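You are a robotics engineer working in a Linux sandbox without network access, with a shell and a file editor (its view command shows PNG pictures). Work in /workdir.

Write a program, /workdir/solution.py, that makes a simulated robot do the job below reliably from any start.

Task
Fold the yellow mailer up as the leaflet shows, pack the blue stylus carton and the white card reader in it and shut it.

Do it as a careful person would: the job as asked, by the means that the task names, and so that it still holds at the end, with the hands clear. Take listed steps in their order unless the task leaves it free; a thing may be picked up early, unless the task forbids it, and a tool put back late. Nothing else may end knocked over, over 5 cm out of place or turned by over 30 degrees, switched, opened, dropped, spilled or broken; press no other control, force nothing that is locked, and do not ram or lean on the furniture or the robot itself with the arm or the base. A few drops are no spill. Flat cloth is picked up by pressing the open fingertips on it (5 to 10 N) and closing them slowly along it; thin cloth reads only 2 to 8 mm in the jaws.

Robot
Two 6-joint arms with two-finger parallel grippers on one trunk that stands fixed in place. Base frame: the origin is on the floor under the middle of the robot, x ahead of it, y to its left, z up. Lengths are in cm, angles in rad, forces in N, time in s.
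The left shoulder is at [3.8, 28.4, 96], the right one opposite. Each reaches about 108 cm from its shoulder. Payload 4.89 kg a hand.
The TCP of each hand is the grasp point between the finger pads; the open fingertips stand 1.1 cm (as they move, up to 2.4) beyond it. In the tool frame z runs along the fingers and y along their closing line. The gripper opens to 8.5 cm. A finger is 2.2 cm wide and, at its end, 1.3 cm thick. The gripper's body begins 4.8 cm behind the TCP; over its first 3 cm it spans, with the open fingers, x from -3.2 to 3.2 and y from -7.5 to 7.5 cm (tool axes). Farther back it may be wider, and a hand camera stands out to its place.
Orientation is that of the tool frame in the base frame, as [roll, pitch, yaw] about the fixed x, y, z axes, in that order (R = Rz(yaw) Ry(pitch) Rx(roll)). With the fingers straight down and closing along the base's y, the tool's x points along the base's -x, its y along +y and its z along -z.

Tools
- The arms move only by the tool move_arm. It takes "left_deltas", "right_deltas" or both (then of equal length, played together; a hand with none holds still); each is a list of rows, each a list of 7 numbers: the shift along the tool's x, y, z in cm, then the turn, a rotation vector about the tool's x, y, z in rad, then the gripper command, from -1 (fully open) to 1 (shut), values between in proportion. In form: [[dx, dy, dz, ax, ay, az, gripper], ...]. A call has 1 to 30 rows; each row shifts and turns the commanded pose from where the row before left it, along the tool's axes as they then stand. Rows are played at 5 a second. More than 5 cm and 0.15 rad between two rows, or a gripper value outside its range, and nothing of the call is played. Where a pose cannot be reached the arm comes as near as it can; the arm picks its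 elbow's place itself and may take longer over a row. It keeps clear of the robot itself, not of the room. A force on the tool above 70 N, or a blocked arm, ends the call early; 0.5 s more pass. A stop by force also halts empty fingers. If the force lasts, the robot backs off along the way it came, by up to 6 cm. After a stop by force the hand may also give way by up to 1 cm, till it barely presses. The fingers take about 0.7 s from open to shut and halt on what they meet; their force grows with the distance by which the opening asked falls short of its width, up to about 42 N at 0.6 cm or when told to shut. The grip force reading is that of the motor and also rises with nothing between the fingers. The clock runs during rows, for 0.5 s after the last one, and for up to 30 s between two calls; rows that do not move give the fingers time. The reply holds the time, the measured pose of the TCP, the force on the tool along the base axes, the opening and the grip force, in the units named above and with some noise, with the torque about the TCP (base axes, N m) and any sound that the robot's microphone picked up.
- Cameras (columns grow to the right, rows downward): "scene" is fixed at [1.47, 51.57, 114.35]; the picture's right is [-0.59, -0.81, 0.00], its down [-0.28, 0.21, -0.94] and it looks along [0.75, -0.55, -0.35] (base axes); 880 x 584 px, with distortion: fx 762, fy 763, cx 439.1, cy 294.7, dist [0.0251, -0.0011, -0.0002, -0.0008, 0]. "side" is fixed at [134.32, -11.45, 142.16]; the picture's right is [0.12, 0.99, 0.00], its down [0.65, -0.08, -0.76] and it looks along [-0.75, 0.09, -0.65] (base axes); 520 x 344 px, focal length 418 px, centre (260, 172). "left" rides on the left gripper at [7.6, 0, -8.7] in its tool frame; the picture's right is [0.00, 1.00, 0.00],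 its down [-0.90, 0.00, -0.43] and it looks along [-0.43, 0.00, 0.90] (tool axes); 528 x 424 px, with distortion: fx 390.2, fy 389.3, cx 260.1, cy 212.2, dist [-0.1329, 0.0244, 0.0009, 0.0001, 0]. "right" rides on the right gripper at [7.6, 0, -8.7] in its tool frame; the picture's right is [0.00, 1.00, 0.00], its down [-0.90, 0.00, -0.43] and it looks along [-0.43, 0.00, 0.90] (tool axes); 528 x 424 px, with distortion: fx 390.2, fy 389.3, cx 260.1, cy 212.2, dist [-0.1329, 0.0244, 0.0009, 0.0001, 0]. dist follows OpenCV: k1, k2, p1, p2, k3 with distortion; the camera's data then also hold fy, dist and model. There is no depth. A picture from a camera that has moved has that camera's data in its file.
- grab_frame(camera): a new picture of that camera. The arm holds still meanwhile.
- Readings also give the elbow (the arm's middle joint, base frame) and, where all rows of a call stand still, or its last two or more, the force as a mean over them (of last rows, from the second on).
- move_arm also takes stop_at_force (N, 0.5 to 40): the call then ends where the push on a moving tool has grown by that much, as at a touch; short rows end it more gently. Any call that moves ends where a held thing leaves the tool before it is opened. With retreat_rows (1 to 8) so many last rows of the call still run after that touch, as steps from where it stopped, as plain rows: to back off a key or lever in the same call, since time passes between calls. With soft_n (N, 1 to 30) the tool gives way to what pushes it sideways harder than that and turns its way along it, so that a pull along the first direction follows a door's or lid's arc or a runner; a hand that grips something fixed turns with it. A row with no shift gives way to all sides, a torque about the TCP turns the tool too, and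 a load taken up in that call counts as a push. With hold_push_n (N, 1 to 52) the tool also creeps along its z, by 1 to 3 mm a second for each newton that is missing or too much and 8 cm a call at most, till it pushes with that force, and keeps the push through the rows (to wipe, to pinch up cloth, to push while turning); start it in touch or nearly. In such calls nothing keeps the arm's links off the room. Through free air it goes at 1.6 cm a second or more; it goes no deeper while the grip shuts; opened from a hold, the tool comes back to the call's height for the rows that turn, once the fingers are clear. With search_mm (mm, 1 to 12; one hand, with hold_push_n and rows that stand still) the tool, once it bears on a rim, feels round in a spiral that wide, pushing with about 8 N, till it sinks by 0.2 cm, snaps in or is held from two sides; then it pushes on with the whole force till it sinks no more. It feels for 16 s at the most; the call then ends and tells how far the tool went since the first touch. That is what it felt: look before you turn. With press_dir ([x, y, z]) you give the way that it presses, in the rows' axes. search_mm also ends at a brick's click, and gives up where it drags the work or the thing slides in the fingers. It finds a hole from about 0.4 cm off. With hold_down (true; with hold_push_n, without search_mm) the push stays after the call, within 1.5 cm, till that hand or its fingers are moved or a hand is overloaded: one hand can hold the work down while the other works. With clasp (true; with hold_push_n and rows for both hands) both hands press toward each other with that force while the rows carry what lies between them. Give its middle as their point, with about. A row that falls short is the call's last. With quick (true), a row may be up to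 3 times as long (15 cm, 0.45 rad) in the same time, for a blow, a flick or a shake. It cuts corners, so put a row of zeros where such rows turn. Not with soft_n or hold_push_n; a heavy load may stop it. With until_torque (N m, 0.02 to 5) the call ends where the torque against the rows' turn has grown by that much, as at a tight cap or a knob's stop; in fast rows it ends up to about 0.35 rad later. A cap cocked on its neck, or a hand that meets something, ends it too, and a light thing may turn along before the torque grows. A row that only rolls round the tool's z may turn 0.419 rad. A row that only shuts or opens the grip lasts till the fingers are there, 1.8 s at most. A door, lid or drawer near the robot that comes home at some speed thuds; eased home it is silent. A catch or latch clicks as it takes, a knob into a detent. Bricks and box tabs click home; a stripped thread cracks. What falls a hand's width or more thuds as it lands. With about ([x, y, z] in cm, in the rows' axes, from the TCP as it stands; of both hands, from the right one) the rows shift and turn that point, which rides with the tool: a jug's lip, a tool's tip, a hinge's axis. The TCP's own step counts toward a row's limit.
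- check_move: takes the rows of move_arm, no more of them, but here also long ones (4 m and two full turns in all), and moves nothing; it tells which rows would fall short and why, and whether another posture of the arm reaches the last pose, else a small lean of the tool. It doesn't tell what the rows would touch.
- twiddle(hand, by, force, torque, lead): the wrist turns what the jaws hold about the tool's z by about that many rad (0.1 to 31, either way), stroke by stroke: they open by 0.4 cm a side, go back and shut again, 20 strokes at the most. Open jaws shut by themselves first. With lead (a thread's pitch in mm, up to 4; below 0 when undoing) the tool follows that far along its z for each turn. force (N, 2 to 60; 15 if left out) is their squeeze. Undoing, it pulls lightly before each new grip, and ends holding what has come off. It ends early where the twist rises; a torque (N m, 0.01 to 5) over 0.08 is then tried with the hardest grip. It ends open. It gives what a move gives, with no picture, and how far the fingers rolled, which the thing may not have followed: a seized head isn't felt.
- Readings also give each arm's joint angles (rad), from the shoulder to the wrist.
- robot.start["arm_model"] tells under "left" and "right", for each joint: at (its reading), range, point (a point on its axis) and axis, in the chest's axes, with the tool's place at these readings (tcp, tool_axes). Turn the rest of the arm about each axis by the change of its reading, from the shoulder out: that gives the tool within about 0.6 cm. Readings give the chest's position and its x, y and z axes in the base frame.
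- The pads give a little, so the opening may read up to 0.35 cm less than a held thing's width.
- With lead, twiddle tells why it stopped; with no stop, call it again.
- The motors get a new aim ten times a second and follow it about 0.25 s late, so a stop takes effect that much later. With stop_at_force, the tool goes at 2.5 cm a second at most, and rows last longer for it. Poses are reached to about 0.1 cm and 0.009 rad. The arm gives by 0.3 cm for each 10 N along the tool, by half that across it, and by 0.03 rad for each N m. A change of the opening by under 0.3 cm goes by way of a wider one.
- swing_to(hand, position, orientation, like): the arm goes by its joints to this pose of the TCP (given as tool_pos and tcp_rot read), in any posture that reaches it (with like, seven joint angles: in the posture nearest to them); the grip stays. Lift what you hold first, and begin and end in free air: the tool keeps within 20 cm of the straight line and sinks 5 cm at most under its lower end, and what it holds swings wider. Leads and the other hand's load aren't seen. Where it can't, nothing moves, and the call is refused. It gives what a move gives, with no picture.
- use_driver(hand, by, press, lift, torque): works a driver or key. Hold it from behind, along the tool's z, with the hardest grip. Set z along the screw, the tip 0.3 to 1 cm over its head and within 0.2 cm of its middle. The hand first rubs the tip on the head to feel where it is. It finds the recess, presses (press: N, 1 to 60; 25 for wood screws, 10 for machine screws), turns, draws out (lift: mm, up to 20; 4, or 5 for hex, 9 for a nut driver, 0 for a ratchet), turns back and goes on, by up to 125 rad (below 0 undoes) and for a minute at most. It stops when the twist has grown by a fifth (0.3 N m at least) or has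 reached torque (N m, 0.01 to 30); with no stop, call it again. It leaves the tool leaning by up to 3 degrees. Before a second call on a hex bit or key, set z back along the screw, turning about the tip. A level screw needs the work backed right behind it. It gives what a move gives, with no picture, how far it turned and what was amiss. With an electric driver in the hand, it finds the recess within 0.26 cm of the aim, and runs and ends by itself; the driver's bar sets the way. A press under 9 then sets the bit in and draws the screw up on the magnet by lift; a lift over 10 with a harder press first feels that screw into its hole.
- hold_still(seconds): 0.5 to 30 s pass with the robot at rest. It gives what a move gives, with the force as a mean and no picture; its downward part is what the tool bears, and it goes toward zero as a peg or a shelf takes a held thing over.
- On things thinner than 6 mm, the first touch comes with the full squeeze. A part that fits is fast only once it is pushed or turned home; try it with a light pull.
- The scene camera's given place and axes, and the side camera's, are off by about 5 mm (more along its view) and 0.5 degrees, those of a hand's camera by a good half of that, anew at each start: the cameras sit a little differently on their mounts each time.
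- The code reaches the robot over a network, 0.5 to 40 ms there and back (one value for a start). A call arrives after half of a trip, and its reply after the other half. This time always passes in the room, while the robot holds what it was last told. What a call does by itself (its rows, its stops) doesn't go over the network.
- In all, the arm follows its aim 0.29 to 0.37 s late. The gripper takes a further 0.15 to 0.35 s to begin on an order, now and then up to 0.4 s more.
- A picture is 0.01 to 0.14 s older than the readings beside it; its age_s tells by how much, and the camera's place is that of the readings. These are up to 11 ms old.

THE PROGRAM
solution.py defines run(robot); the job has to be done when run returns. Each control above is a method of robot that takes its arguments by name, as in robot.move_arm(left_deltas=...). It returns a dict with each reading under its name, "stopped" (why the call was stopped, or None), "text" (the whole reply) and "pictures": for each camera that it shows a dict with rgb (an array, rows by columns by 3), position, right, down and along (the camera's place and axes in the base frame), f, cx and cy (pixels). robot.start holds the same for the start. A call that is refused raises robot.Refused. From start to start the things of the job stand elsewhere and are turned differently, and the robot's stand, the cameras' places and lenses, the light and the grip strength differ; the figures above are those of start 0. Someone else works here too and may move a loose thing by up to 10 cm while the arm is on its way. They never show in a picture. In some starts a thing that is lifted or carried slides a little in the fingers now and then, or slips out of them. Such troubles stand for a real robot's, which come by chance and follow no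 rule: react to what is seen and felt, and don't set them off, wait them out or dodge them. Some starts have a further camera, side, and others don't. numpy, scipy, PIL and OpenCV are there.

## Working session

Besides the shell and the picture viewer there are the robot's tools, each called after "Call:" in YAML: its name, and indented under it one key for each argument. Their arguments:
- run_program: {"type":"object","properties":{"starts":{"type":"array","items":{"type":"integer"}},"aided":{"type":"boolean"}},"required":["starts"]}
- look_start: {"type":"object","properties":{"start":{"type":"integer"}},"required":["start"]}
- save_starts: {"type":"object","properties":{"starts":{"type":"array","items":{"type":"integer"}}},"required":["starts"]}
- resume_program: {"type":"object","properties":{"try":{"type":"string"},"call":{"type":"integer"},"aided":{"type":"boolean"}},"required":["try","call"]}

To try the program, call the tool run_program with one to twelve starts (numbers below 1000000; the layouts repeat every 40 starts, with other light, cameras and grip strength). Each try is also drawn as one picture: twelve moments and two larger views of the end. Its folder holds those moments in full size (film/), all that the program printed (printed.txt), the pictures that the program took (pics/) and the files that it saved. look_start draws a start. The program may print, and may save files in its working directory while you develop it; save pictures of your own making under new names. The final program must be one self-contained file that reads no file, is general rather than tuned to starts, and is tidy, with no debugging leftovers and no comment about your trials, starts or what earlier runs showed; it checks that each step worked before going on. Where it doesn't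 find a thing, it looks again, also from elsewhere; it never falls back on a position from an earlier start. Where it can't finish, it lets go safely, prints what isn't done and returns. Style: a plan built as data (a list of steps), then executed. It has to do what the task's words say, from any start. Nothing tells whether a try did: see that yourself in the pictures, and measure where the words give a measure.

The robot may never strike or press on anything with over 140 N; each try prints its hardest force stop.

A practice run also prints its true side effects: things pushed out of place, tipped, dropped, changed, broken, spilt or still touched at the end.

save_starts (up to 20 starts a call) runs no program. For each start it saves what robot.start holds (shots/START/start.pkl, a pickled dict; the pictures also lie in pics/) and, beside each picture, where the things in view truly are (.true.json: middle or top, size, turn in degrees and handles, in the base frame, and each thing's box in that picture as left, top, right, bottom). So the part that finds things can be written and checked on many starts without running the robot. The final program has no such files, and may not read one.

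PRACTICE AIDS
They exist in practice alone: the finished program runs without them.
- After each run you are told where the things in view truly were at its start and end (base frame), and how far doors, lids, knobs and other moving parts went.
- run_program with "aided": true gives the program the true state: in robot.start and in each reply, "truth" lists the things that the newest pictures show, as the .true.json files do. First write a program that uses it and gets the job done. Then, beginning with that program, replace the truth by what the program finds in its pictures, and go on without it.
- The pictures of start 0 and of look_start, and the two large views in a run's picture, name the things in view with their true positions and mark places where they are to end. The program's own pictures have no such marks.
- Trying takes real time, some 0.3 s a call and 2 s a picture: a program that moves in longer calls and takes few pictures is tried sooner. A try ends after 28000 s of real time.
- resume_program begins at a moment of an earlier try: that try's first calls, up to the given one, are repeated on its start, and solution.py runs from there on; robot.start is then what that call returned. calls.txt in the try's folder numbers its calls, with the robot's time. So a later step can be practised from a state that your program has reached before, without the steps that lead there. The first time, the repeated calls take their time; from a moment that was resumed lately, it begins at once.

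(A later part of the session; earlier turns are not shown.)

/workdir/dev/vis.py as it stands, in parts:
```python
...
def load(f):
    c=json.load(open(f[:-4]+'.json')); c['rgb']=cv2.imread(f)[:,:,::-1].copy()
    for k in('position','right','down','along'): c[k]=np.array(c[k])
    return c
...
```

```bash
cd /workdir && ls && cat src/a_geom.py
```

```text
dev
pics
runs
shots
solution.py
src
start0
"""Fold a roll-end mailer, pack a stylus carton and a card reader in it, and shut it.

The mailer's frame: u across it (to its right), v from the front wall toward the lid, z up
from the table. Lengths are in cm, and angles in degrees unless they go to the robot.
"""
from collections import namedtuple

import cv2
import numpy as np
from scipy.spatial.transform import Rotation

X, Y, Z = np.eye(3)
LEFT, RIGHT = -1, 1
NAME = {LEFT: "left", RIGHT: "right"}


class Failed(Exception):
    """A step cannot be brought to a good end."""


# ---------------------------------------------------------------- geometry

def vec(*values):
    return np.array(values, float)


def norm(v):
    return float(np.linalg.norm(v))


def unit(v):
    return np.asarray(v, float) / norm(v)


def sin(degrees):
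    return np.sin(np.radians(degrees))


def cos(degrees):
    return np.cos(np.radians(degrees))


def wrap(degrees, period=360):
    return (degrees + period / 2) % period - period / 2


def span(start, end, step):
    """Evenly spaced values from start to end, at most step apart."""
    return np.linspace(start, end, max(2, int(np.ceil(abs(end - start) / step)) + 1))


def turn(axis, degrees):
    x, y, z = axis
    cross = np.array([[0, -z, y], [z, 0, -x], [-y, x, 0]])
    return np.eye(3) + sin(degrees) * cross + (1 - cos(degrees)) * cross @ cross


def rotvec(matrix):
    return Rotation.from_matrix(matrix).as_rotvec()


# ---------------------------------------------------------------- the gripper

OPEN = 8.5
PAD_WIDTH, PAD_THICK = 2.2, 0.75
UPRIGHT = np.column_stack([-Y, -X, -Z])
Pose = namedtuple("Pose", "p R width")


def tip_reach(width):
    """How far the fingertips stand beyond the TCP at this opening."""
    return 1.13 + 0.93 * (np.sqrt(5.7 ** 2 - (width / 2 - 0.5) ** 2) - 4.293)


def lean(out=0.0, back=0.0, twist=0.0, side=RIGHT):
    """A tool orientation in the mailer's frame.

    With all at zero the fingers point down and close along u, with the camera to the front.
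    The wrist leans out to the given side and back toward the lid; a twist of 90 brings the
    camera round to that side.
    """
    tilt = Rotation.from_rotvec([-back, side * out, 0], degrees=True).as_matrix()
    return tilt @ turn(Z, side * twist) @ UPRIGHT


def tips_at(point, R, width=0.0):
    """The pose with the middle between the fingertips at point."""
    return Pose(np.asarray(point, float) - R[:, 2] * tip_reach(width), R, width)


def tip_extent(R, normal):
    """How far the shut fingertips stand out from their middle, against normal."""
    x, y, z = R.T @ normal
    return abs(x) * PAD_WIDTH / 2 + max(abs(y) * PAD_THICK, abs(y) * 1.3 + z * 0.7)


def tips_on(point, normal, R):
    """The pose in which the shut fingertips just touch a plane at point."""
    return tips_at(point + normal * tip_extent(R, normal), R)


def shifted(pose, by):
    return pose._replace(p=pose.p + by)


# ---------------------------------------------------------------- the mailer

CARD = 0.28
Panel = namedtuple("Panel", "parent pivot out length outline")


def mirrored(half):
    return half + [(-u, v) for u, v in reversed(half)]


def blank_panels():
    """Each panel as it lies flat: a point of its crease, the way out from there, its outline."""
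    notch = [(1.2 * cos(a), -10.85 + 1.2 * sin(a)) for a in (70, 35, 0)]
    round_end = [(5.0 + 2.2 * cos(a), 23.9 + 2.2 * sin(a)) for a in (0, 22, 45, 68, 90)]
    panels = {
        "base": Panel(None, (0, 0), (0, 1), 0, mirrored([(8.83, -5.15), (8.83, 5.15)])),
        "front": Panel("base", (0, -5.15), (0, -1), 5.7,
                       mirrored(notch + [(8.5, -10.85), (8.5, -5.15)])),
        "back": Panel("base", (0, 5.15), (0, 1), 5.8, mirrored([(8.5, 5.15), (8.5, 10.95)])),
        "lid": Panel("back", (0, 10.95), (0, 1), 9.97, mirrored([(7.72, 10.95), (7.72, 20.92)])),
        "tuck": Panel("lid", (0, 20.92), (0, 1), 5.18, mirrored([(7.2, 20.92)] + round_end)),
    }
    ear = [(8.5, 5.42), (12.85, 5.42), (13.15, 5.72), (13.15, 9.1), (10.8, 10.55), (8.5, 10.7)]
    sides = {
        "front ear": ("front", (8.5, -5.15), 4.65, [(u, -v) for u, v in reversed(ear)]),
        "back ear": ("back", (8.5, 5.15), 4.65, ear),
        "outer": ("base", (8.83, 0), 5.8, [(8.83, -5.2), (14.63, -5.2), (14.63, 5.2), (8.83, 5.2)]),
        "top": ("outer", (14.63, 0), 0.69,
                [(14.63, -4.85), (15.32, -4.85), (15.32, 4.85), (14.63, 4.85)]),
        "inner": ("top", (15.32, 0), 5.48,
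                  [(15.32, -4.85), (20.8, -4.5), (20.8, 4.5), (15.32, 4.85)]),
        "wing": ("lid", (7.72, 10.95), 4.78,
                 [(7.72, 11.25), (8.9, 11.6), (10.1, 12.45), (11.3, 13.75), (12.5, 15.5),
                  (12.5, 18.6), (7.72, 20.25)]),
    }
    for side in NAME:
        for name, (parent, (u0, v0), length, outline) in sides.items():
            parent = parent if parent in ("base", "front", "back", "lid") else (parent, side)
            outline = [(side * u, v) for u, v in outline][::side]
            panels[name, side] = Panel(parent, (side * u0, v0), (side, 0), length, outline)
    return panels


PANELS = blank_panels()


class Mailer:
    """Where the mailer lies and how far each crease is folded."""

    def __init__(self, origin, yaw, folds=None):
        self.origin, self.yaw = np.array(origin, float), float(yaw)
        self.folds = dict.fromkeys(list(PANELS)[1:], 0.0) | (folds or {})

    @property
    def R(self):
        return turn(Z, self.yaw)

    def refolded(self, folds):
        return Mailer(self.origin, self.yaw, self.folds | folds)

    def to_base(self, pose):
        return Pose(self.origin + self.R @ pose.p, self.R @ pose.R, pose.width)

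    def to_own(self, pose):
        return Pose(self.R.T @ (pose.p - self.origin), self.R.T @ pose.R, pose.width)

    def placing(self, name):
        """The turn and the shift that take a panel from where it lies flat to where it is."""
        panel = PANELS[name]
        if panel.parent is None:
            return np.eye(3), np.zeros(3)
        R, t = self.placing(panel.parent)
        pivot = vec(*panel.pivot, CARD / 2)
        fold = turn((panel.out[1], -panel.out[0], 0), self.folds[name])
        return R @ fold, t + R @ (pivot - fold @ pivot)

    def spot(self, name, radius, along=0.0):
        """A point on a panel's outer face, radius from its crease, and the normal there."""
        panel = PANELS[name]
        out = vec(*panel.out, 0)
        R, t = self.placing(name)
        flat = vec(*panel.pivot, 0) + radius * out + along * np.abs(out[[1, 0, 2]])
        return R @ flat + t, -R[:, 2]
```

```bash
cd /workdir && cat src/b_rig.py && cat src/dev_truth.py && cat dev/job1.py && cat dev/r.py && cat dev/mk.sh
```

```text
# ---------------------------------------------------------------- moving the arms

FAST, BRISK, SLOW, CREEP = 4.0, 1.5, 0.7, 0.2  # cm a row
ROWS_A_CALL = 30


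def between(a, b, share):
    """The pose part of the way from a to b, with the fingertips on a straight line."""
    R = a.R @ Rotation.from_rotvec(share * rotvec(a.R.T @ b.R)).as_matrix()
    tip = (1 - share) * (a.p + 2 * a.R[:, 2]) + share * (b.p + 2 * b.R[:, 2])
    return Pose(tip - 2 * R[:, 2], R, (1 - share) * a.width + share * b.width)


class Rig:
    """Both arms, driven by poses in the base frame."""

    def __init__(self, robot):
        self.robot = robot
        self.reading = robot.start
        self.aim = {side: self.pose(side) for side in NAME}

    def pose(self, side):
        name = NAME[side]
        R = Rotation.from_euler("xyz", self.reading[name + "_tcp_rot"]).as_matrix()
        return Pose(vec(*self.reading[name + "_tool_pos"]), R, self.reading[name + "_width"])

    def force(self, side):
        return vec(*self.reading[NAME[side] + "_ft_force"])

    def adopt(self, side):
        """Takes the measured pose of a hand that nothing loads as its commanded pose."""
        self.aim[side] = self.pose(side)._replace(width=self.aim[side].width)

    def row_to(self, side, pose):
        aim = self.aim[side]
        self.aim[side] = pose
        grip = float(np.clip(1 - 2 * pose.width / OPEN, -1, 1))
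        return [*(aim.R.T @ (pose.p - aim.p)).tolist(), *rotvec(aim.R.T @ pose.R).tolist(), grip]

    def play(self, paths, speed, **options):
        """Moves along lists of poses, one for each hand; gives why it stopped, or None."""
        swing = min(0.14, 0.04 + 0.05 * speed)
        at = dict(self.aim)
        steps = []
        for goals in zip(*paths.values()):
            goals = dict(zip(paths, goals))
            count = max(int(np.ceil(max(norm(goal.p - at[side].p) / speed,
                                        norm(rotvec(at[side].R.T @ goal.R)) / swing, 1e-6)))
                        for side, goal in goals.items())
            steps += [{side: between(at[side], goal, (i + 1) / count) for side, goal in goals.items()}
                      for i in range(count)]
            at |= goals
        for first in range(0, len(steps), ROWS_A_CALL):
            rows = {NAME[side] + "_deltas": [self.row_to(side, step[side])
                                             for step in steps[first:first + ROWS_A_CALL]]
                    for side in paths}
            self.reading = self.robot.move_arm(**rows, **options)
            if self.reading["stopped"]:
                for side in paths:
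                    self.adopt(side)
                return self.reading["stopped"]
        return None

    def travel(self, paths, speed=FAST):
        """Moves through free air and comes to rest."""
        stopped = self.play({side: path + path[-1:] * 2 for side, path in paths.items()}, speed)
        if stopped and "left the tool" in stopped:
            stopped = self.play({side: path[-1:] * 3 for side, path in paths.items()}, speed)
        missed = max(norm(self.pose(side).p - path[-1].p) for side, path in paths.items())
        for side in paths:
            self.adopt(side)
        return stopped is None and missed < 2.5

    def feel(self, side, goal, force, speed=CREEP):
        """Moves toward goal until it meets this force; tells whether it did."""
        return self.play({side: [goal]}, speed, stop_at_force=force) is not None

    def push_down(self, side, force):
        """Builds up a downward push and keeps it."""
        aim = self.aim[side]
        self.play({side: [aim] * 4}, CREEP, hold_push_n=force, hold_down=True,
                  press_dir=(aim.R.T @ -Z).tolist())
        self.adopt(side)

    def picture(self, camera):
        return self.robot.grab_frame(camera=camera)["pictures"][camera]


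np.set_printoptions(precision=2,suppress=True,linewidth=170)
TN={'front wall':'front','back wall':'back','lid':'lid','tuck flap':'tuck'}
for _s in NAME:
    for _a,_b in(('front ear',)*2,('back ear',)*2,('outer wall','outer'),('wall top','top'),('inner wall','inner'),('lid wing','wing')): TN[NAME[_s]+' '+_a]=(_b,_s)
def nm(n): return n if isinstance(n,str) else ''.join(w[0] if ' ' in n[0] else w for w in n[0].split())+'LR'[n[1]>0]
class Spy:
    def __init__(s,robot):
        s.r=robot; s.start=robot.start; s.Refused=robot.Refused; s.T={}; s.fresh=set(); s.n=0; s.take(robot.start)
    def take(s,rep):
        if rep.get('truth'):
            s.fresh=set()
            for t in rep['truth']:
                k=t['name'].replace('yellow mailer ',''); s.T[k]=t; s.fresh.add(k)
        for l in rep.get('text','').split('\n'):
            if ('left' in l or 'right' in l or 'ound' in l) and not l.startswith(('left_','right_')) and 'joints allow' not in l and 'as much as was asked' not in l: print('   !',s.n,l[:220])
            elif l and ':' not in l and l!='taken': print('   !',s.n,l[:220])
        return rep
    def __getattr__(s,k):
        f=getattr(s.r,k)
        def g(**kw):
            s.n+=1; return s.take(f(**kw))
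        return g
    def mailer(s):
        t=s.T['yellow mailer']
        return Mailer([*t['centre'][:2],74.0],t['yaw'],{v:s.T[k]['now'] for k,v in TN.items() if k in s.T})
    def show(s,tag=''):
        t=s.T['yellow mailer']
        print(f'#{s.n}',tag,' '.join(f"{nm(v)}={s.T[k]['now']:.0f}{'' if k in s.fresh else '?'}" for k,v in TN.items() if k in s.T and abs(s.T[k]['now'])>1.5),'@',*t['centre'],t['yaw'],t['tilt'])


READY={side:tips_at((-9,-4,20),UPRIGHT)._replace(p=vec(side*19,-7,22)) for side in NAME}
class Job:
    def __init__(self,robot):
        self.spy=Spy(robot); self.rig=Rig(self.spy); self.look()
    def look(self):
        self.rig.picture('scene'); self.rig.picture('side'); self.mailer=self.spy.mailer()
    def show(self,tag,*sides):
        self.spy.show(tag+' '+' '.join(f'F{NAME[s][0]}={self.mailer.R.T@self.rig.force(s)}' for s in sides))
    def base(self,path): return [self.mailer.to_base(p) for p in path]
    def own(self,side): return self.mailer.to_own(self.rig.pose(side))
    def travel(self,side,*path,speed=FAST):
        if not self.rig.travel({side:self.base(path)},speed): print('   travel missed',self.own(side).p,path[-1].p)
    def stroke(self,side,path,speed=SLOW,**kw): return self.rig.play({side:self.base(path)},speed,**kw)
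    def trace(self,side,path,every,speed=SLOW):
        for i in range(0,len(path),every):
            self.stroke(side,path[i:i+every],speed); self.show(f'  {i}',side)
    def rest(self,side):
        p=self.own(side); self.travel(side,p._replace(p=p.p-p.R[:,2]*0+Z*max(0,14-p.p[2]),width=self.rig.aim[side].width),READY[side])
    def hold(self,side,point,R,width,force=30):
        drop=abs(R[2,0])*1.1+abs(R[2,1])*(width/2+.75)
        P=tips_at(vec(*point,CARD+drop),R,width)
        self.travel(side,shifted(P,14*Z),shifted(P,0.8*Z))
        if not self.rig.feel(side,self.mailer.to_base(shifted(P,-.8*Z)),3): print('   no touch')
        dz=self.own(side).p[2]-P.p[2]
        self.rig.push_down(side,force); self.show(f'hold dz={dz:.2f}',side)
    def let_go(self,side):
        p=self.own(side)._replace(width=self.rig.aim[side].width)
        self.travel(side,shifted(p,4*Z),speed=BRISK); self.rest(side)
    def slide(self,origin,yaw):
        m=self.mailer; g=Mailer(origin,yaw); d=wrap(yaw-m.yaw)
        tw=90 if abs(wrap(90+m.yaw+90+d/2))<90 else -90
        self.hold(RIGHT,(11.7,0),lean(0,0,tw),OPEN,10); P=self.own(RIGHT)._replace(width=OPEN)
        self.rig.play({RIGHT:[Mailer(m.origin+(g.origin-m.origin)*f,m.yaw+d*f).to_base(P) for f in np.linspace(0,1,10)]},1.0); self.show('sl',RIGHT); self.mailer=g; self.let_go(RIGHT); self.look(); self.show('slid')
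    def raise_path(self,name,along,start,edge,L,pre,top,R0,R1,r_end):
        pass
    def front(self):
        self.hold(LEFT,(-1,2.8),lean(0,25,0),OPEN,30); self.mailer=self.spy.mailer()
        R=lean(); U=3.2; L=5.7
        at=lambda r,z,R=R: tips_on(vec(U,-5.15-r,z),-Y,R)
        self.travel(RIGHT,at(L+1,12),at(L+1,1.0)); self.travel(RIGHT,at(L+1,0.03),speed=SLOW)
        self.rig.feel(RIGHT,self.mailer.to_base(at(L-1,0.03)),3); r0=-5.15-self.own(RIGHT).p[1]-1.1; self.show(f'edge {r0:.2f}',RIGHT)
        path=[at(r0-.55,.03)]*2+[at(r0-L+(L-.55)*cos(a),.03+(L-.35)*sin(a)) for a in span(0,50,4)]
        path+=[at(r,4.1) for r in span(2.6,0,.7)]
        m=self.mailer
        path+=[tips_on(*m.refolded({'front':a}).spot('front',4.2,U),lean(8*(a-90)/60,-30*min(1,(a-90)/30))) for a in span(95,147,5)]
        self.trace(RIGHT,path+path[-1:],8)
        self.stroke(RIGHT,[tips_on(*m.refolded({'front':a}).spot('front',4.2,U),lean(8,-30)) for a in span(140,70,10)],BRISK); self.show('free')
        self.rest(RIGHT); self.let_go(LEFT); self.look(); self.show('front')
    def back(self):
        self.hold(RIGHT,(13.5,0),lean(40,0,90),5.0,30); self.mailer=m=self.spy.mailer()
        R=lean(); U=3.0; L=20.95
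        at=lambda r,z,R=R: tips_on(vec(U,5.15+r,z),Y,R)
        self.travel(LEFT,READY[LEFT]._replace(p=vec(-12,18,22)),at(L+1,12),at(L+1,1.0)); self.travel(LEFT,at(L+1,0.03),speed=SLOW)
        self.rig.feel(LEFT,m.to_base(at(L-1,0.03)),3); r0=self.own(LEFT).p[1]-5.15-1.1; self.show(f'edge {r0:.2f}',LEFT)
        path=[at(r0-.3,.03)]*2+[at(r0-L+(L-.4)*cos(a),.03+(L-.4)*sin(a)) for a in span(0,55,2)]
        path+=[at(r,16.9) for r in span(10.5,0,1)]
        path+=[tips_on(*m.refolded({'back':a}).spot('lid',np.interp(a,(90,120),(10.9,7)),np.interp(a,(90,120),(U,0))),lean(10,np.interp(a,(90,100,145),(0,15,-10)),0,LEFT)) for a in span(93,150,3)]
        self.trace(LEFT,path+path[-1:],7,1.0)
        self.stroke(LEFT,[tips_on(*m.refolded({'back':a}).spot('lid',7,0),lean(10,np.interp(a,(70,150),(35,-10)),0,LEFT)) for a in span(145,70,5)],BRISK); self.show('free')
        self.travel(LEFT,shifted(self.own(LEFT),vec(-20,0,5))); self.rest(LEFT); self.let_go(RIGHT); self.look(); self.show('back')
def run(robot):
    j=Job(robot); m=j.mailer
    U=3.2; L=5.7
    for name,R,pre in(('x',lean(),.55),('x',lean(),1.0),('y',lean(0,0,90),.55),('y',lean(0,0,90),1.0),('x-8',lean(0,-3,0),1.0)):
        ext=1.1 if name[0]=='x' else .75
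        at=lambda r,z: tips_at(vec(U,-5.15-r-ext,z),R)
        j.travel(RIGHT,shifted(j.own(RIGHT),-2*Y),at(L+2.5,2),at(L+.5,0.1),speed=BRISK); j.mailer=j.spy.mailer()
        print(name,pre)
        for a in(0,1.5,3,5,8,12):
            j.stroke(RIGHT,[at((L-pre)*cos(a),(L-.2)*sin(a))]*3,.3); p=j.own(RIGHT); tip=p.p+p.R[:,2]*2.41
            print(f'  {a} F',m.R.T@j.rig.force(RIGHT),'tip',tip[1:],'ang',j.spy.T['front wall']['now'],j.spy.T['yellow mailer']['centre'][0])
        j.stroke(RIGHT,[at(L+2,1.1)]); j.show('free')
        j.travel(RIGHT,at(L+2,3),at(L-1.5,3),speed=BRISK); j.stroke(RIGHT,[at(L-1.5,0.1),at(L-1.5,2)],.5); j.show('flat')
#!/bin/bash
cd /workdir; cat src/a_geom.py src/b_rig.py src/dev_truth.py "$@" > solution.py; python3 -c "import ast;ast.parse(open('solution.py').read())"
```

```bash
cd /workdir && cat dev/clear.py && cat dev/kin.py && cat dev/vis.py && cat dev/d1.py && ls runs start0 start0/pics shots/0 shots/0/pics
```

```text
import sys,pickle; sys.path.insert(0,'/workdir/src')
from a_geom import *
import numpy as np
np.set_printoptions(precision=2,suppress=True,linewidth=150)
def boxes(w):
    t=tip_reach(w); B={}
    def add(n,x,y,z,R=None,c=None): B[n]=(np.array([np.mean(x),np.mean(y),np.mean(z)]) if c is None else c,np.abs([x[1]-x[0],y[1]-y[0],z[1]-z[0]])/2,np.eye(3) if R is None else R)
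    for s,n in((1,'+'),(-1,'-')):
        add('pad'+n,(-1.1,1.1),(s*w/2,s*(w/2+.75)),(t-3.75,t))
        add('pad_b'+n,(-1.1,1.1),(s*(w/2+.7),s*(w/2+1.3)),(t-3.9,t-.7))
        add('knuckle'+n,(-1.35,1.35),(s*w/2,s*(w/2+3.0)),(t-5.5,t-4.1))
        a=np.array([0,s*(w/2+.9),t-4.4]); b=np.array([0,s*1.3,-8.1]); d=unit(a-b)
        add('link'+n,(-1.95,1.95),(-.65,.65),(0,norm(a-b)+1.2),np.column_stack([X,np.cross(d,X),d]),(a+b)/2)
        add('outer'+n,(-1.7,1.7),(s*5.9,s*7.4),(-9.2,-3.5))
    add('palm0',(-1.5,1.5),(-2.6,2.6),(-6.5,-4.8)); add('palm',(-2,2),(-6,6),(-9.3,-6.5))
    for k in range(2):
        add(f'body{k}',(-3.3,3.3),(-3.3,3.3),(-20,-8.8),turn(Z,45*k))
        add(f'wrist{k}',(-4.2,4.2),(-4.2,4.2),(-30,-18.5),turn(Z,45*k))
    add('cam',(-1.4,1.4),(-1.4,1.4),(-1.4,1.4),turn(Y,-25),np.array([7.9,0,-9.6])); add('stick',(3,7),(-.7,.7),(-12,-10))
    add('box',(-5.6,-3),(-1.6,1.6),(-11.7,-7.6))
    return B
_g=np.linspace(-1,1,7); _S=np.array([(a,b,c) for a in _g for b in _g for c in _g if max(abs(a),abs(b),abs(c))==1])
def wb(pose): return {n:(pose.p+pose.R@c,h,pose.R@R) for n,(c,h,R) in boxes(pose.width).items()}
def pts(b): return b[0]+(_S*b[1])@b[2].T
def sdf(b,P):
    q=np.abs((P-b[0])@b[2])-b[1]; return np.linalg.norm(np.maximum(q,0),axis=1)+np.minimum(q.max(1),0)
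_PP={}
for n,p in PANELS.items():
    o=np.array(p.outline,np.float32); g=np.array([(a,b) for a in np.arange(o[:,0].min(),o[:,0].max()+.01,.4) for b in np.arange(o[:,1].min(),o[:,1].max()+.01,.4) if cv2.pointPolygonTest(o,(float(a),float(b)),False)>=0])
    e=np.vstack([np.linspace(a,b,int(norm(a-b)/.25)+2) for a,b in zip(o,np.roll(o,-1,0))]); g=np.vstack([g,e]); _PP[n]=np.c_[g,np.full(len(g),CARD/2)]
def cloud(m):
    C={}
    for n in PANELS: R,t=m.placing(n); C[n]=_PP[n]@R.T+t
    return C
def vs_mailer(pose,m,C=None):
    C=C or cloud(m); out=[]; names=list(C); P=np.vstack([C[n] for n in names]); idx=np.cumsum([0]+[len(C[n]) for n in names])[:-1]
    for k,b in wb(pose).items():
        d=np.minimum.reduceat(sdf(b,P),idx)-CARD/2
        out+=[(x,k,n) for x,n in zip(d,names)]
        out.append((b[0][2]-np.abs(b[2][2])@b[1],k,'table'))
    return sorted(out,key=lambda x:x[0])
def vs_hand(a,b):
    A,B=wb(a),wb(b); kb=list(B); P=np.vstack([pts(B[k]) for k in kb]); best=(99,)
    for k,x in A.items():
        d=sdf(x,P); i=d.argmin()
        if d[i]<best[0]: best=(d[i],k,kb[i//len(_S)])
    return best
def nm(n): return n if isinstance(n,str) else n[0]+'LR'[n[1]>0]
def report(tag,pose,m,other=None,skip=(),n=3):
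    v=[x for x in vs_mailer(pose,m) if not(x[1].startswith('pad') and (x[2] in skip))]; seen=set(); o=[]
    for d,k,p in v:
        if p not in seen: seen.add(p); o.append(f'{k}/{nm(p)} {d:.1f}')
    s=' ; '.join(o[:n])
    if other is not None: d,a,b=vs_hand(pose,other); s+=f' || {a}/{b} {d:.1f}'
    print(tag,s)
exec(open('/workdir/dev/kin.py').read().replace('Rot.','Rotation.'))
_am=pickle.load(open('/workdir/shots/0/start.pkl','rb'))['arm_model']; KIN={s:Kin(_am[NAME[s]]) for s in NAME}
def reach(side,pose,origin=(60,12,74)):
    P=Mailer(origin,-90).to_base(pose); k=KIN[side]; q=k.at.copy(); p0,R0=k.fk(q)[:2]; w=rotvec(P.R@R0.T)
    for f in(.25,.5,.75,1): q,ok=k.ik(p0+(P.p-p0)*f,Rotation.from_rotvec(w*f).as_matrix()@R0,q)
    return ok and bool(np.all((q>k.rng[:,0])&(q<k.rng[:,1]))),q
def draw(m,poses,out,views=((25,-110),(25,-20),(89,-90)),S=14,size=(520,520),ctr=(0,3,8)):
    F=[]
    for n,p in PANELS.items():
        R,t=m.placing(n); F.append((np.c_[np.array(p.outline),np.full(len(p.outline),CARD/2)]@R.T+t,(40,190,240)))
    for i,pose in enumerate(poses):
        for c,h,R in wb(pose).values():
            for ax in range(3):
                for s in(-1,1):
                    q=np.zeros((4,3)); q[:,ax]=s; q[:,(ax+1)%3]=(-1,1,1,-1); q[:,(ax+2)%3]=(-1,-1,1,1); F.append((c+(q*h)@R.T,((200,130,110),(120,120,210))[i%2]))
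    ims=[]
    for el,az in views:
        d=vec(cos(el)*cos(az),cos(el)*sin(az),sin(el)); r=unit(np.cross(Z,d)); up=np.cross(d,r)
        im=np.full((*size,3),255,np.uint8); zb=np.full(size,-1e9); yy,xx=np.mgrid[:size[0],:size[1]]
        for P,col in F:
            P=P-ctr; q=np.c_[size[1]/2+S*P@r,size[0]/2-S*P@up]; nrm=sum(np.cross(a,b) for a,b in zip(P,np.roll(P,-1,0))); nrm=unit(nrm)
            if abs(nrm@d)<1e-2: continue
            k=np.zeros(size,np.uint8); cv2.fillPoly(k,[q.round().astype(np.int32)],1); cv2.polylines(k,[q.round().astype(np.int32)],True,2)
            i=np.nonzero(k); z=np.clip((nrm@P[0]-(i[1]-size[1]/2)/S*(nrm@r)+(i[0]-size[0]/2)/S*(nrm@up))/(nrm@d),(P@d).min(),(P@d).max()); ok=z>zb[i]
            i=(i[0][ok],i[1][ok]); zb[i]=z[ok]; im[i]=np.array(col)*(0.55+0.45*abs(nrm@unit(vec(.3,-.5,.8))))*np.where(k[i]==2,.4,1)[:,None]
        ims.append(im)
    im=np.hstack(ims)
    if out: cv2.imwrite(out,im)
    return im
def axrot(a,t):
    x,y,z=a; c=np.cos(t); s=np.sin(t); k=1-c
    return np.array([[c+x*x*k,x*y*k-z*s,x*z*k+y*s],[y*x*k+z*s,c+y*y*k,y*z*k-x*s],[z*x*k-y*s,z*y*k+x*s,c+z*z*k]])
class Kin:
    def __init__(s,model,chest=(0,0,96)):
        J=[0,1,3,4,5,6]; s.J=J
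        s.at=np.array(model['at'])[J]; s.rng=np.array(model['range'])[J]
        s.pt=np.array(model['point'])[J]+chest; s.ax=np.array([unit(model['axis'][j]) for j in J])
        s.tcp=np.array(model['tcp'])+chest; s.R=Rot.from_matrix(np.array(model['tool_axes']).T).as_matrix()
    def fk(s,q):
        R=np.eye(3); t=np.zeros(3); P=[];A=[]
        for i in range(6):
            P.append(R@s.pt[i]+t); A.append(R@s.ax[i])
            r=axrot(s.ax[i],q[i]-s.at[i]); t=t+R@(s.pt[i]-r@s.pt[i]); R=R@r
        return R@s.tcp+t,R@s.R,np.array(P),np.array(A)
    def ik(s,p,R,q):
        q=np.array(q,float)
        for it in range(40):
            p0,R0,P,A=s.fk(q)
            e=np.r_[(p-p0)/30,Rot.from_matrix(R@R0.T).as_rotvec()]
            if np.linalg.norm(e)<1e-4: return q,True
            Jm=np.vstack([np.cross(A,p0-P).T/30,A.T])
            dq=Jm.T@np.linalg.solve(Jm@Jm.T+1e-4*np.eye(6),e)
            q+=dq*min(1,0.4/np.abs(dq).max())
        return q,False
import numpy as np,cv2,json
def load(f):
    c=json.load(open(f[:-4]+'.json')); c['rgb']=cv2.imread(f)[:,:,::-1].copy()
    for k in('position','right','down','along'): c[k]=np.array(c[k])
    return c
def project(c,P):
    q=(np.asarray(P)-c['position'])@np.column_stack([c['right'],c['down'],c['along']])
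    z=q[...,2]; zz=np.where(z>0.1,z,0.1); x=q[...,0]/zz;y=q[...,1]/zz
    k1,k2,p1,p2,k3=c.get('dist',[0]*5); r=x*x+y*y
    s=1+r*(k1+r*(k2+r*k3))
    u=c['f']*(x*s+2*p1*x*y+p2*(r+2*x*x))+c['cx']; v=c.get('fy',c['f'])*(y*s+p1*(r+2*y*y)+2*p2*x*y)+c['cy']
    bad=(z<=0.1)|(r>1.6)
    return np.stack([np.where(bad,-1e4,u),np.where(bad,-1e4,v)],-1)
def ortho(c,o,u,v,ur,vr,s):
    a,b=np.meshgrid(np.arange(ur[0],ur[1],1/s),np.arange(vr[1],vr[0],-1/s))
    P=np.array(o)+a[...,None]*u+b[...,None]*v
    m=project(c,P).astype(np.float32)
    return cv2.remap(c['rgb'],m[...,0],m[...,1],cv2.INTER_CUBIC)
from clear import *
m=Mailer((0,0,0),0)
print('front: holder L, pusher R')
H=tips_at((-5.5,0.5,.9),lean(30,0,90,LEFT),OPEN); print(reach(LEFT,H))
H2=tips_at((-4.5,2.6,.8),lean(25,5,90,LEFT),2.0)
for a,R in[(0,lean(0,0,0)),(60,lean(0,0,0)),(35,lean(15,-60,0)),(60,lean(15,-40,0)),(90,lean(15,-25,0)),(120,lean(15,-15,0)),(145,lean(15,-15,0))]:
    k=m.refolded({'front':a}); P=tips_on(*k.spot('front',4.3,4.5),R)
    report(f'{a} {reach(RIGHT,P)[0]}',P,k,H2,skip=['front']); report('   H',H2,k,skip=['base'])
print('back: holder R on outer wall, pusher L')
H=tips_at((14,0,.95),lean(40,0,90),OPEN); print(reach(RIGHT,H))
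for a,R in[(45,lean(10,25,0,LEFT)),(70,lean(10,35,0,LEFT)),(90,lean(10,25,0,LEFT)),(120,lean(10,0,0,LEFT)),(145,lean(10,-10,0,LEFT))]:
    k=m.refolded({'back':a,'front':90}); P=tips_on(*k.spot('lid',7,0),R)
    report(f'{a} {reach(LEFT,P)[0]}',P,k,H,skip=['lid']); report('   H',H,k,skip=[('outer',1),('top',1),('inner',1),'table'])
k=m.refolded({'back':90,'front':90})
for tw,o,bk,u,v in[(0,15,-12,-3,.5),(0,10,-15,-3.5,1),(90,25,-20,-4,1.5),(0,25,-12,-2.5,0.5)]:
    H=tips_at((u,v,.6),lean(o,bk,tw,LEFT),0); report(f'ear holder {tw,o,bk,u,v}',H,k.refolded({('front ear',-1):90,('back ear',-1):90}),skip=['base','table'])
runs:
003_start0
004_start17
005_start17
006_start17
007_start17
008_start17
009_start17
010_start5
011_start5
012_start5

shots/0:
pics
start.pkl

shots/0/pics:
000_left.json
000_left.png
000_left.true.json
000_right.json
000_right.png
000_right.true.json
000_scene.json
000_scene.png
000_scene.true.json
000_side.json
000_side.png
000_side.true.json

start0:
pics

start0/pics:
000_left.json
000_left.png
000_right.json
000_right.png
000_scene.json
000_scene.png
000_side.json
000_side.png
```

View /workdir/start0/pics/000_scene.png

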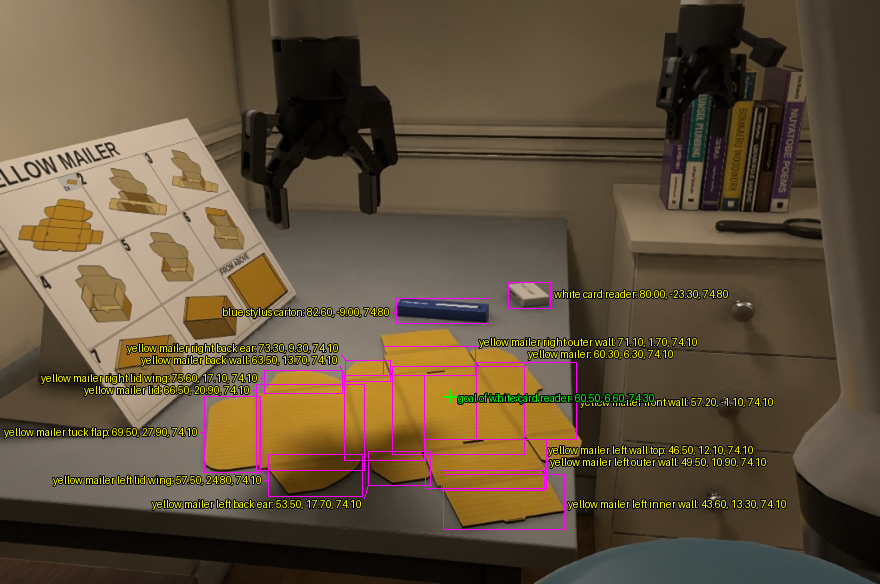

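```bash
cd /workdir && ls pics runs/010_start5 runs/010_start5/film && cat shots/0/pics/000_side.true.json | python3 -c "
import json,sys
d=json.load(sys.stdin)
for t in (d if isinstance(d,list) else d.get('things',d)): print(t)
" | cut -c1-330
```

```text
pics:
a.png
b.png
leaf.png
m0.png
m1.png
m2.png

runs/010_start5:
calls.txt
film
film.png
pics
printed.txt
solution.py

runs/010_start5/film:
00_0s.png
01_6s.png
02_15s.png
03_26s.png
04_37s.png
05_51s.png
06_51s.png
07_63s.png
08_75s.png
09_87s.png
10_102s.png
11_102s.png
{'name': 'yellow mailer', 'centre': [60.3, 6.3, 74.1], 'size': [17.6, 10.3, 0.3], 'yaw': -23.0, 'tilt': 0, 'foot_top_z': [74.0, 74.3], 'box': [263, 156, 320, 211]}
{'name': 'blue stylus carton', 'centre': [82.6, -9.0, 74.8], 'size': [13.0, 3.2, 1.7], 'yaw': -139.0, 'tilt': 0, 'foot_top_z': [74.0, 75.7], 'box': [210, 237, 269, 287]}
{'name': 'yellow mailer inside', 'top': [60.5, 6.6, 74.3], 'size': [13.2, 7.6], 'yaw': -23.0}
{'name': 'white card reader', 'centre': [80.0, -23.3, 74.8], 'size': [6.6, 4.2, 1.6], 'yaw': 159.0, 'tilt': 0, 'foot_top_z': [74.0, 75.6], 'box': [150, 242, 182, 275]}
{'name': 'yellow mailer lid', 'centre': [66.5, 20.9, 74.1], 'moves': 'turns', 'axis': [0.92, -0.39, 0.0], 'pivot': [64.6, 16.3, 74.1], 'now': -0.0, 'shut_open': [90.0, 0.0], 'box': [334, 169, 384, 221]}
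{'name': 'yellow mailer back wall', 'centre': [63.5, 13.7, 74.1], 'moves': 'turns', 'axis': [0.92, -0.39, 0.0], 'pivot': [62.3, 11.0, 74.1], 'now': -0.0, 'shut_open': [90.0, 0.0], 'box': [308, 163, 343, 215]}
{'name': 'yellow mailer left lid wing', 'centre': [57.5, 24.8, 74.1], 'handles': [[56.1, 26.5, 74.1]], 'moves': 'turns', 'axis': [0.39, 0.92, 0.0], 'pivot': [59.4, 23.8, 74.1], 'now': 0.0, 'shut_open': [90.0, 0.0], 'box': [344, 160, 380, 175]}
{'name': 'yellow mailer left back ear', 'centre': [53.5, 17.7, 74.1], 'handles': [[51.8, 18.0, 74.1]], 'moves': 'turns', 'axis': [0.39, 0.92, 0.0], 'pivot': [55.7, 17.1, 74.1], 'now': 0.0, 'shut_open': [90.0, 0.0], 'box': [321, 153, 343, 167]}
{'name': 'yellow mailer tuck flap', 'centre': [69.5, 27.9, 74.1], 'handles': [[70.2, 29.5, 74.1]], 'moves': 'turns', 'axis': [0.92, -0.39, 0.0], 'pivot': [68.5, 25.5, 74.1], 'now': -0.0, 'shut_open': [90.0, 0.0], 'box': [380, 177, 405, 223]}
{'name': 'yellow mailer right lid wing', 'centre': [75.6, 17.1, 74.1], 'handles': [[77.8, 17.3, 74.1]], 'moves': 'turns', 'axis': [-0.39, -0.92, 0.0], 'pivot': [73.6, 17.8, 74.1], 'now': 0.0, 'shut_open': [90.0, 0.0], 'box': [335, 212, 376, 236]}
{'name': 'yellow mailer right back ear', 'centre': [73.3, 9.3, 74.1], 'handles': [[74.7, 8.3, 74.1]], 'moves': 'turns', 'axis': [-0.39, -0.92, 0.0], 'pivot': [71.3, 10.4, 74.1], 'now': 0.0, 'shut_open': [90.0, 0.0], 'box': [305, 210, 333, 229]}
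{'name': 'yellow mailer left outer wall', 'centre': [49.5, 10.9, 74.1], 'moves': 'turns', 'axis': [0.39, 0.92, 0.0], 'pivot': [52.2, 9.7, 74.1], 'now': -0.0, 'shut_open': [90.0, 0.0], 'box': [281, 143, 324, 163]}
{'name': 'yellow mailer left wall top', 'centre': [46.5, 12.1, 74.1], 'moves': 'turns', 'axis': [0.39, 0.92, 0.0], 'pivot': [46.9, 12.0, 74.1], 'now': -0.0, 'shut_open': [90.0, 0.0], 'box': [287, 142, 323, 149]}
{'name': 'yellow mailer right outer wall', 'centre': [71.1, 1.7, 74.1], 'moves': 'turns', 'axis': [-0.39, -0.92, 0.0], 'pivot': [68.4, 2.8, 74.1], 'now': -0.0, 'shut_open': [90.0, 0.0], 'box': [255, 202, 308, 231]}
{'name': 'yellow mailer left inner wall', 'centre': [43.6, 13.3, 74.1], 'handles': [[41.7, 14.2, 74.1]], 'moves': 'turns', 'axis': [0.39, 0.92, 0.0], 'pivot': [46.2, 12.2, 74.1], 'now': -0.0, 'shut_open': [90.0, 0.0], 'box': [287, 130, 325, 147]}
{'name': 'yellow mailer front wall', 'centre': [57.2, -1.1, 74.1], 'moves': 'turns', 'axis': [-0.92, 0.39, 0.0], 'pivot': [58.3, 1.5, 74.1], 'now': 0.0, 'shut_open': [90.0, 0.0], 'box': [239, 153, 280, 202]}
```

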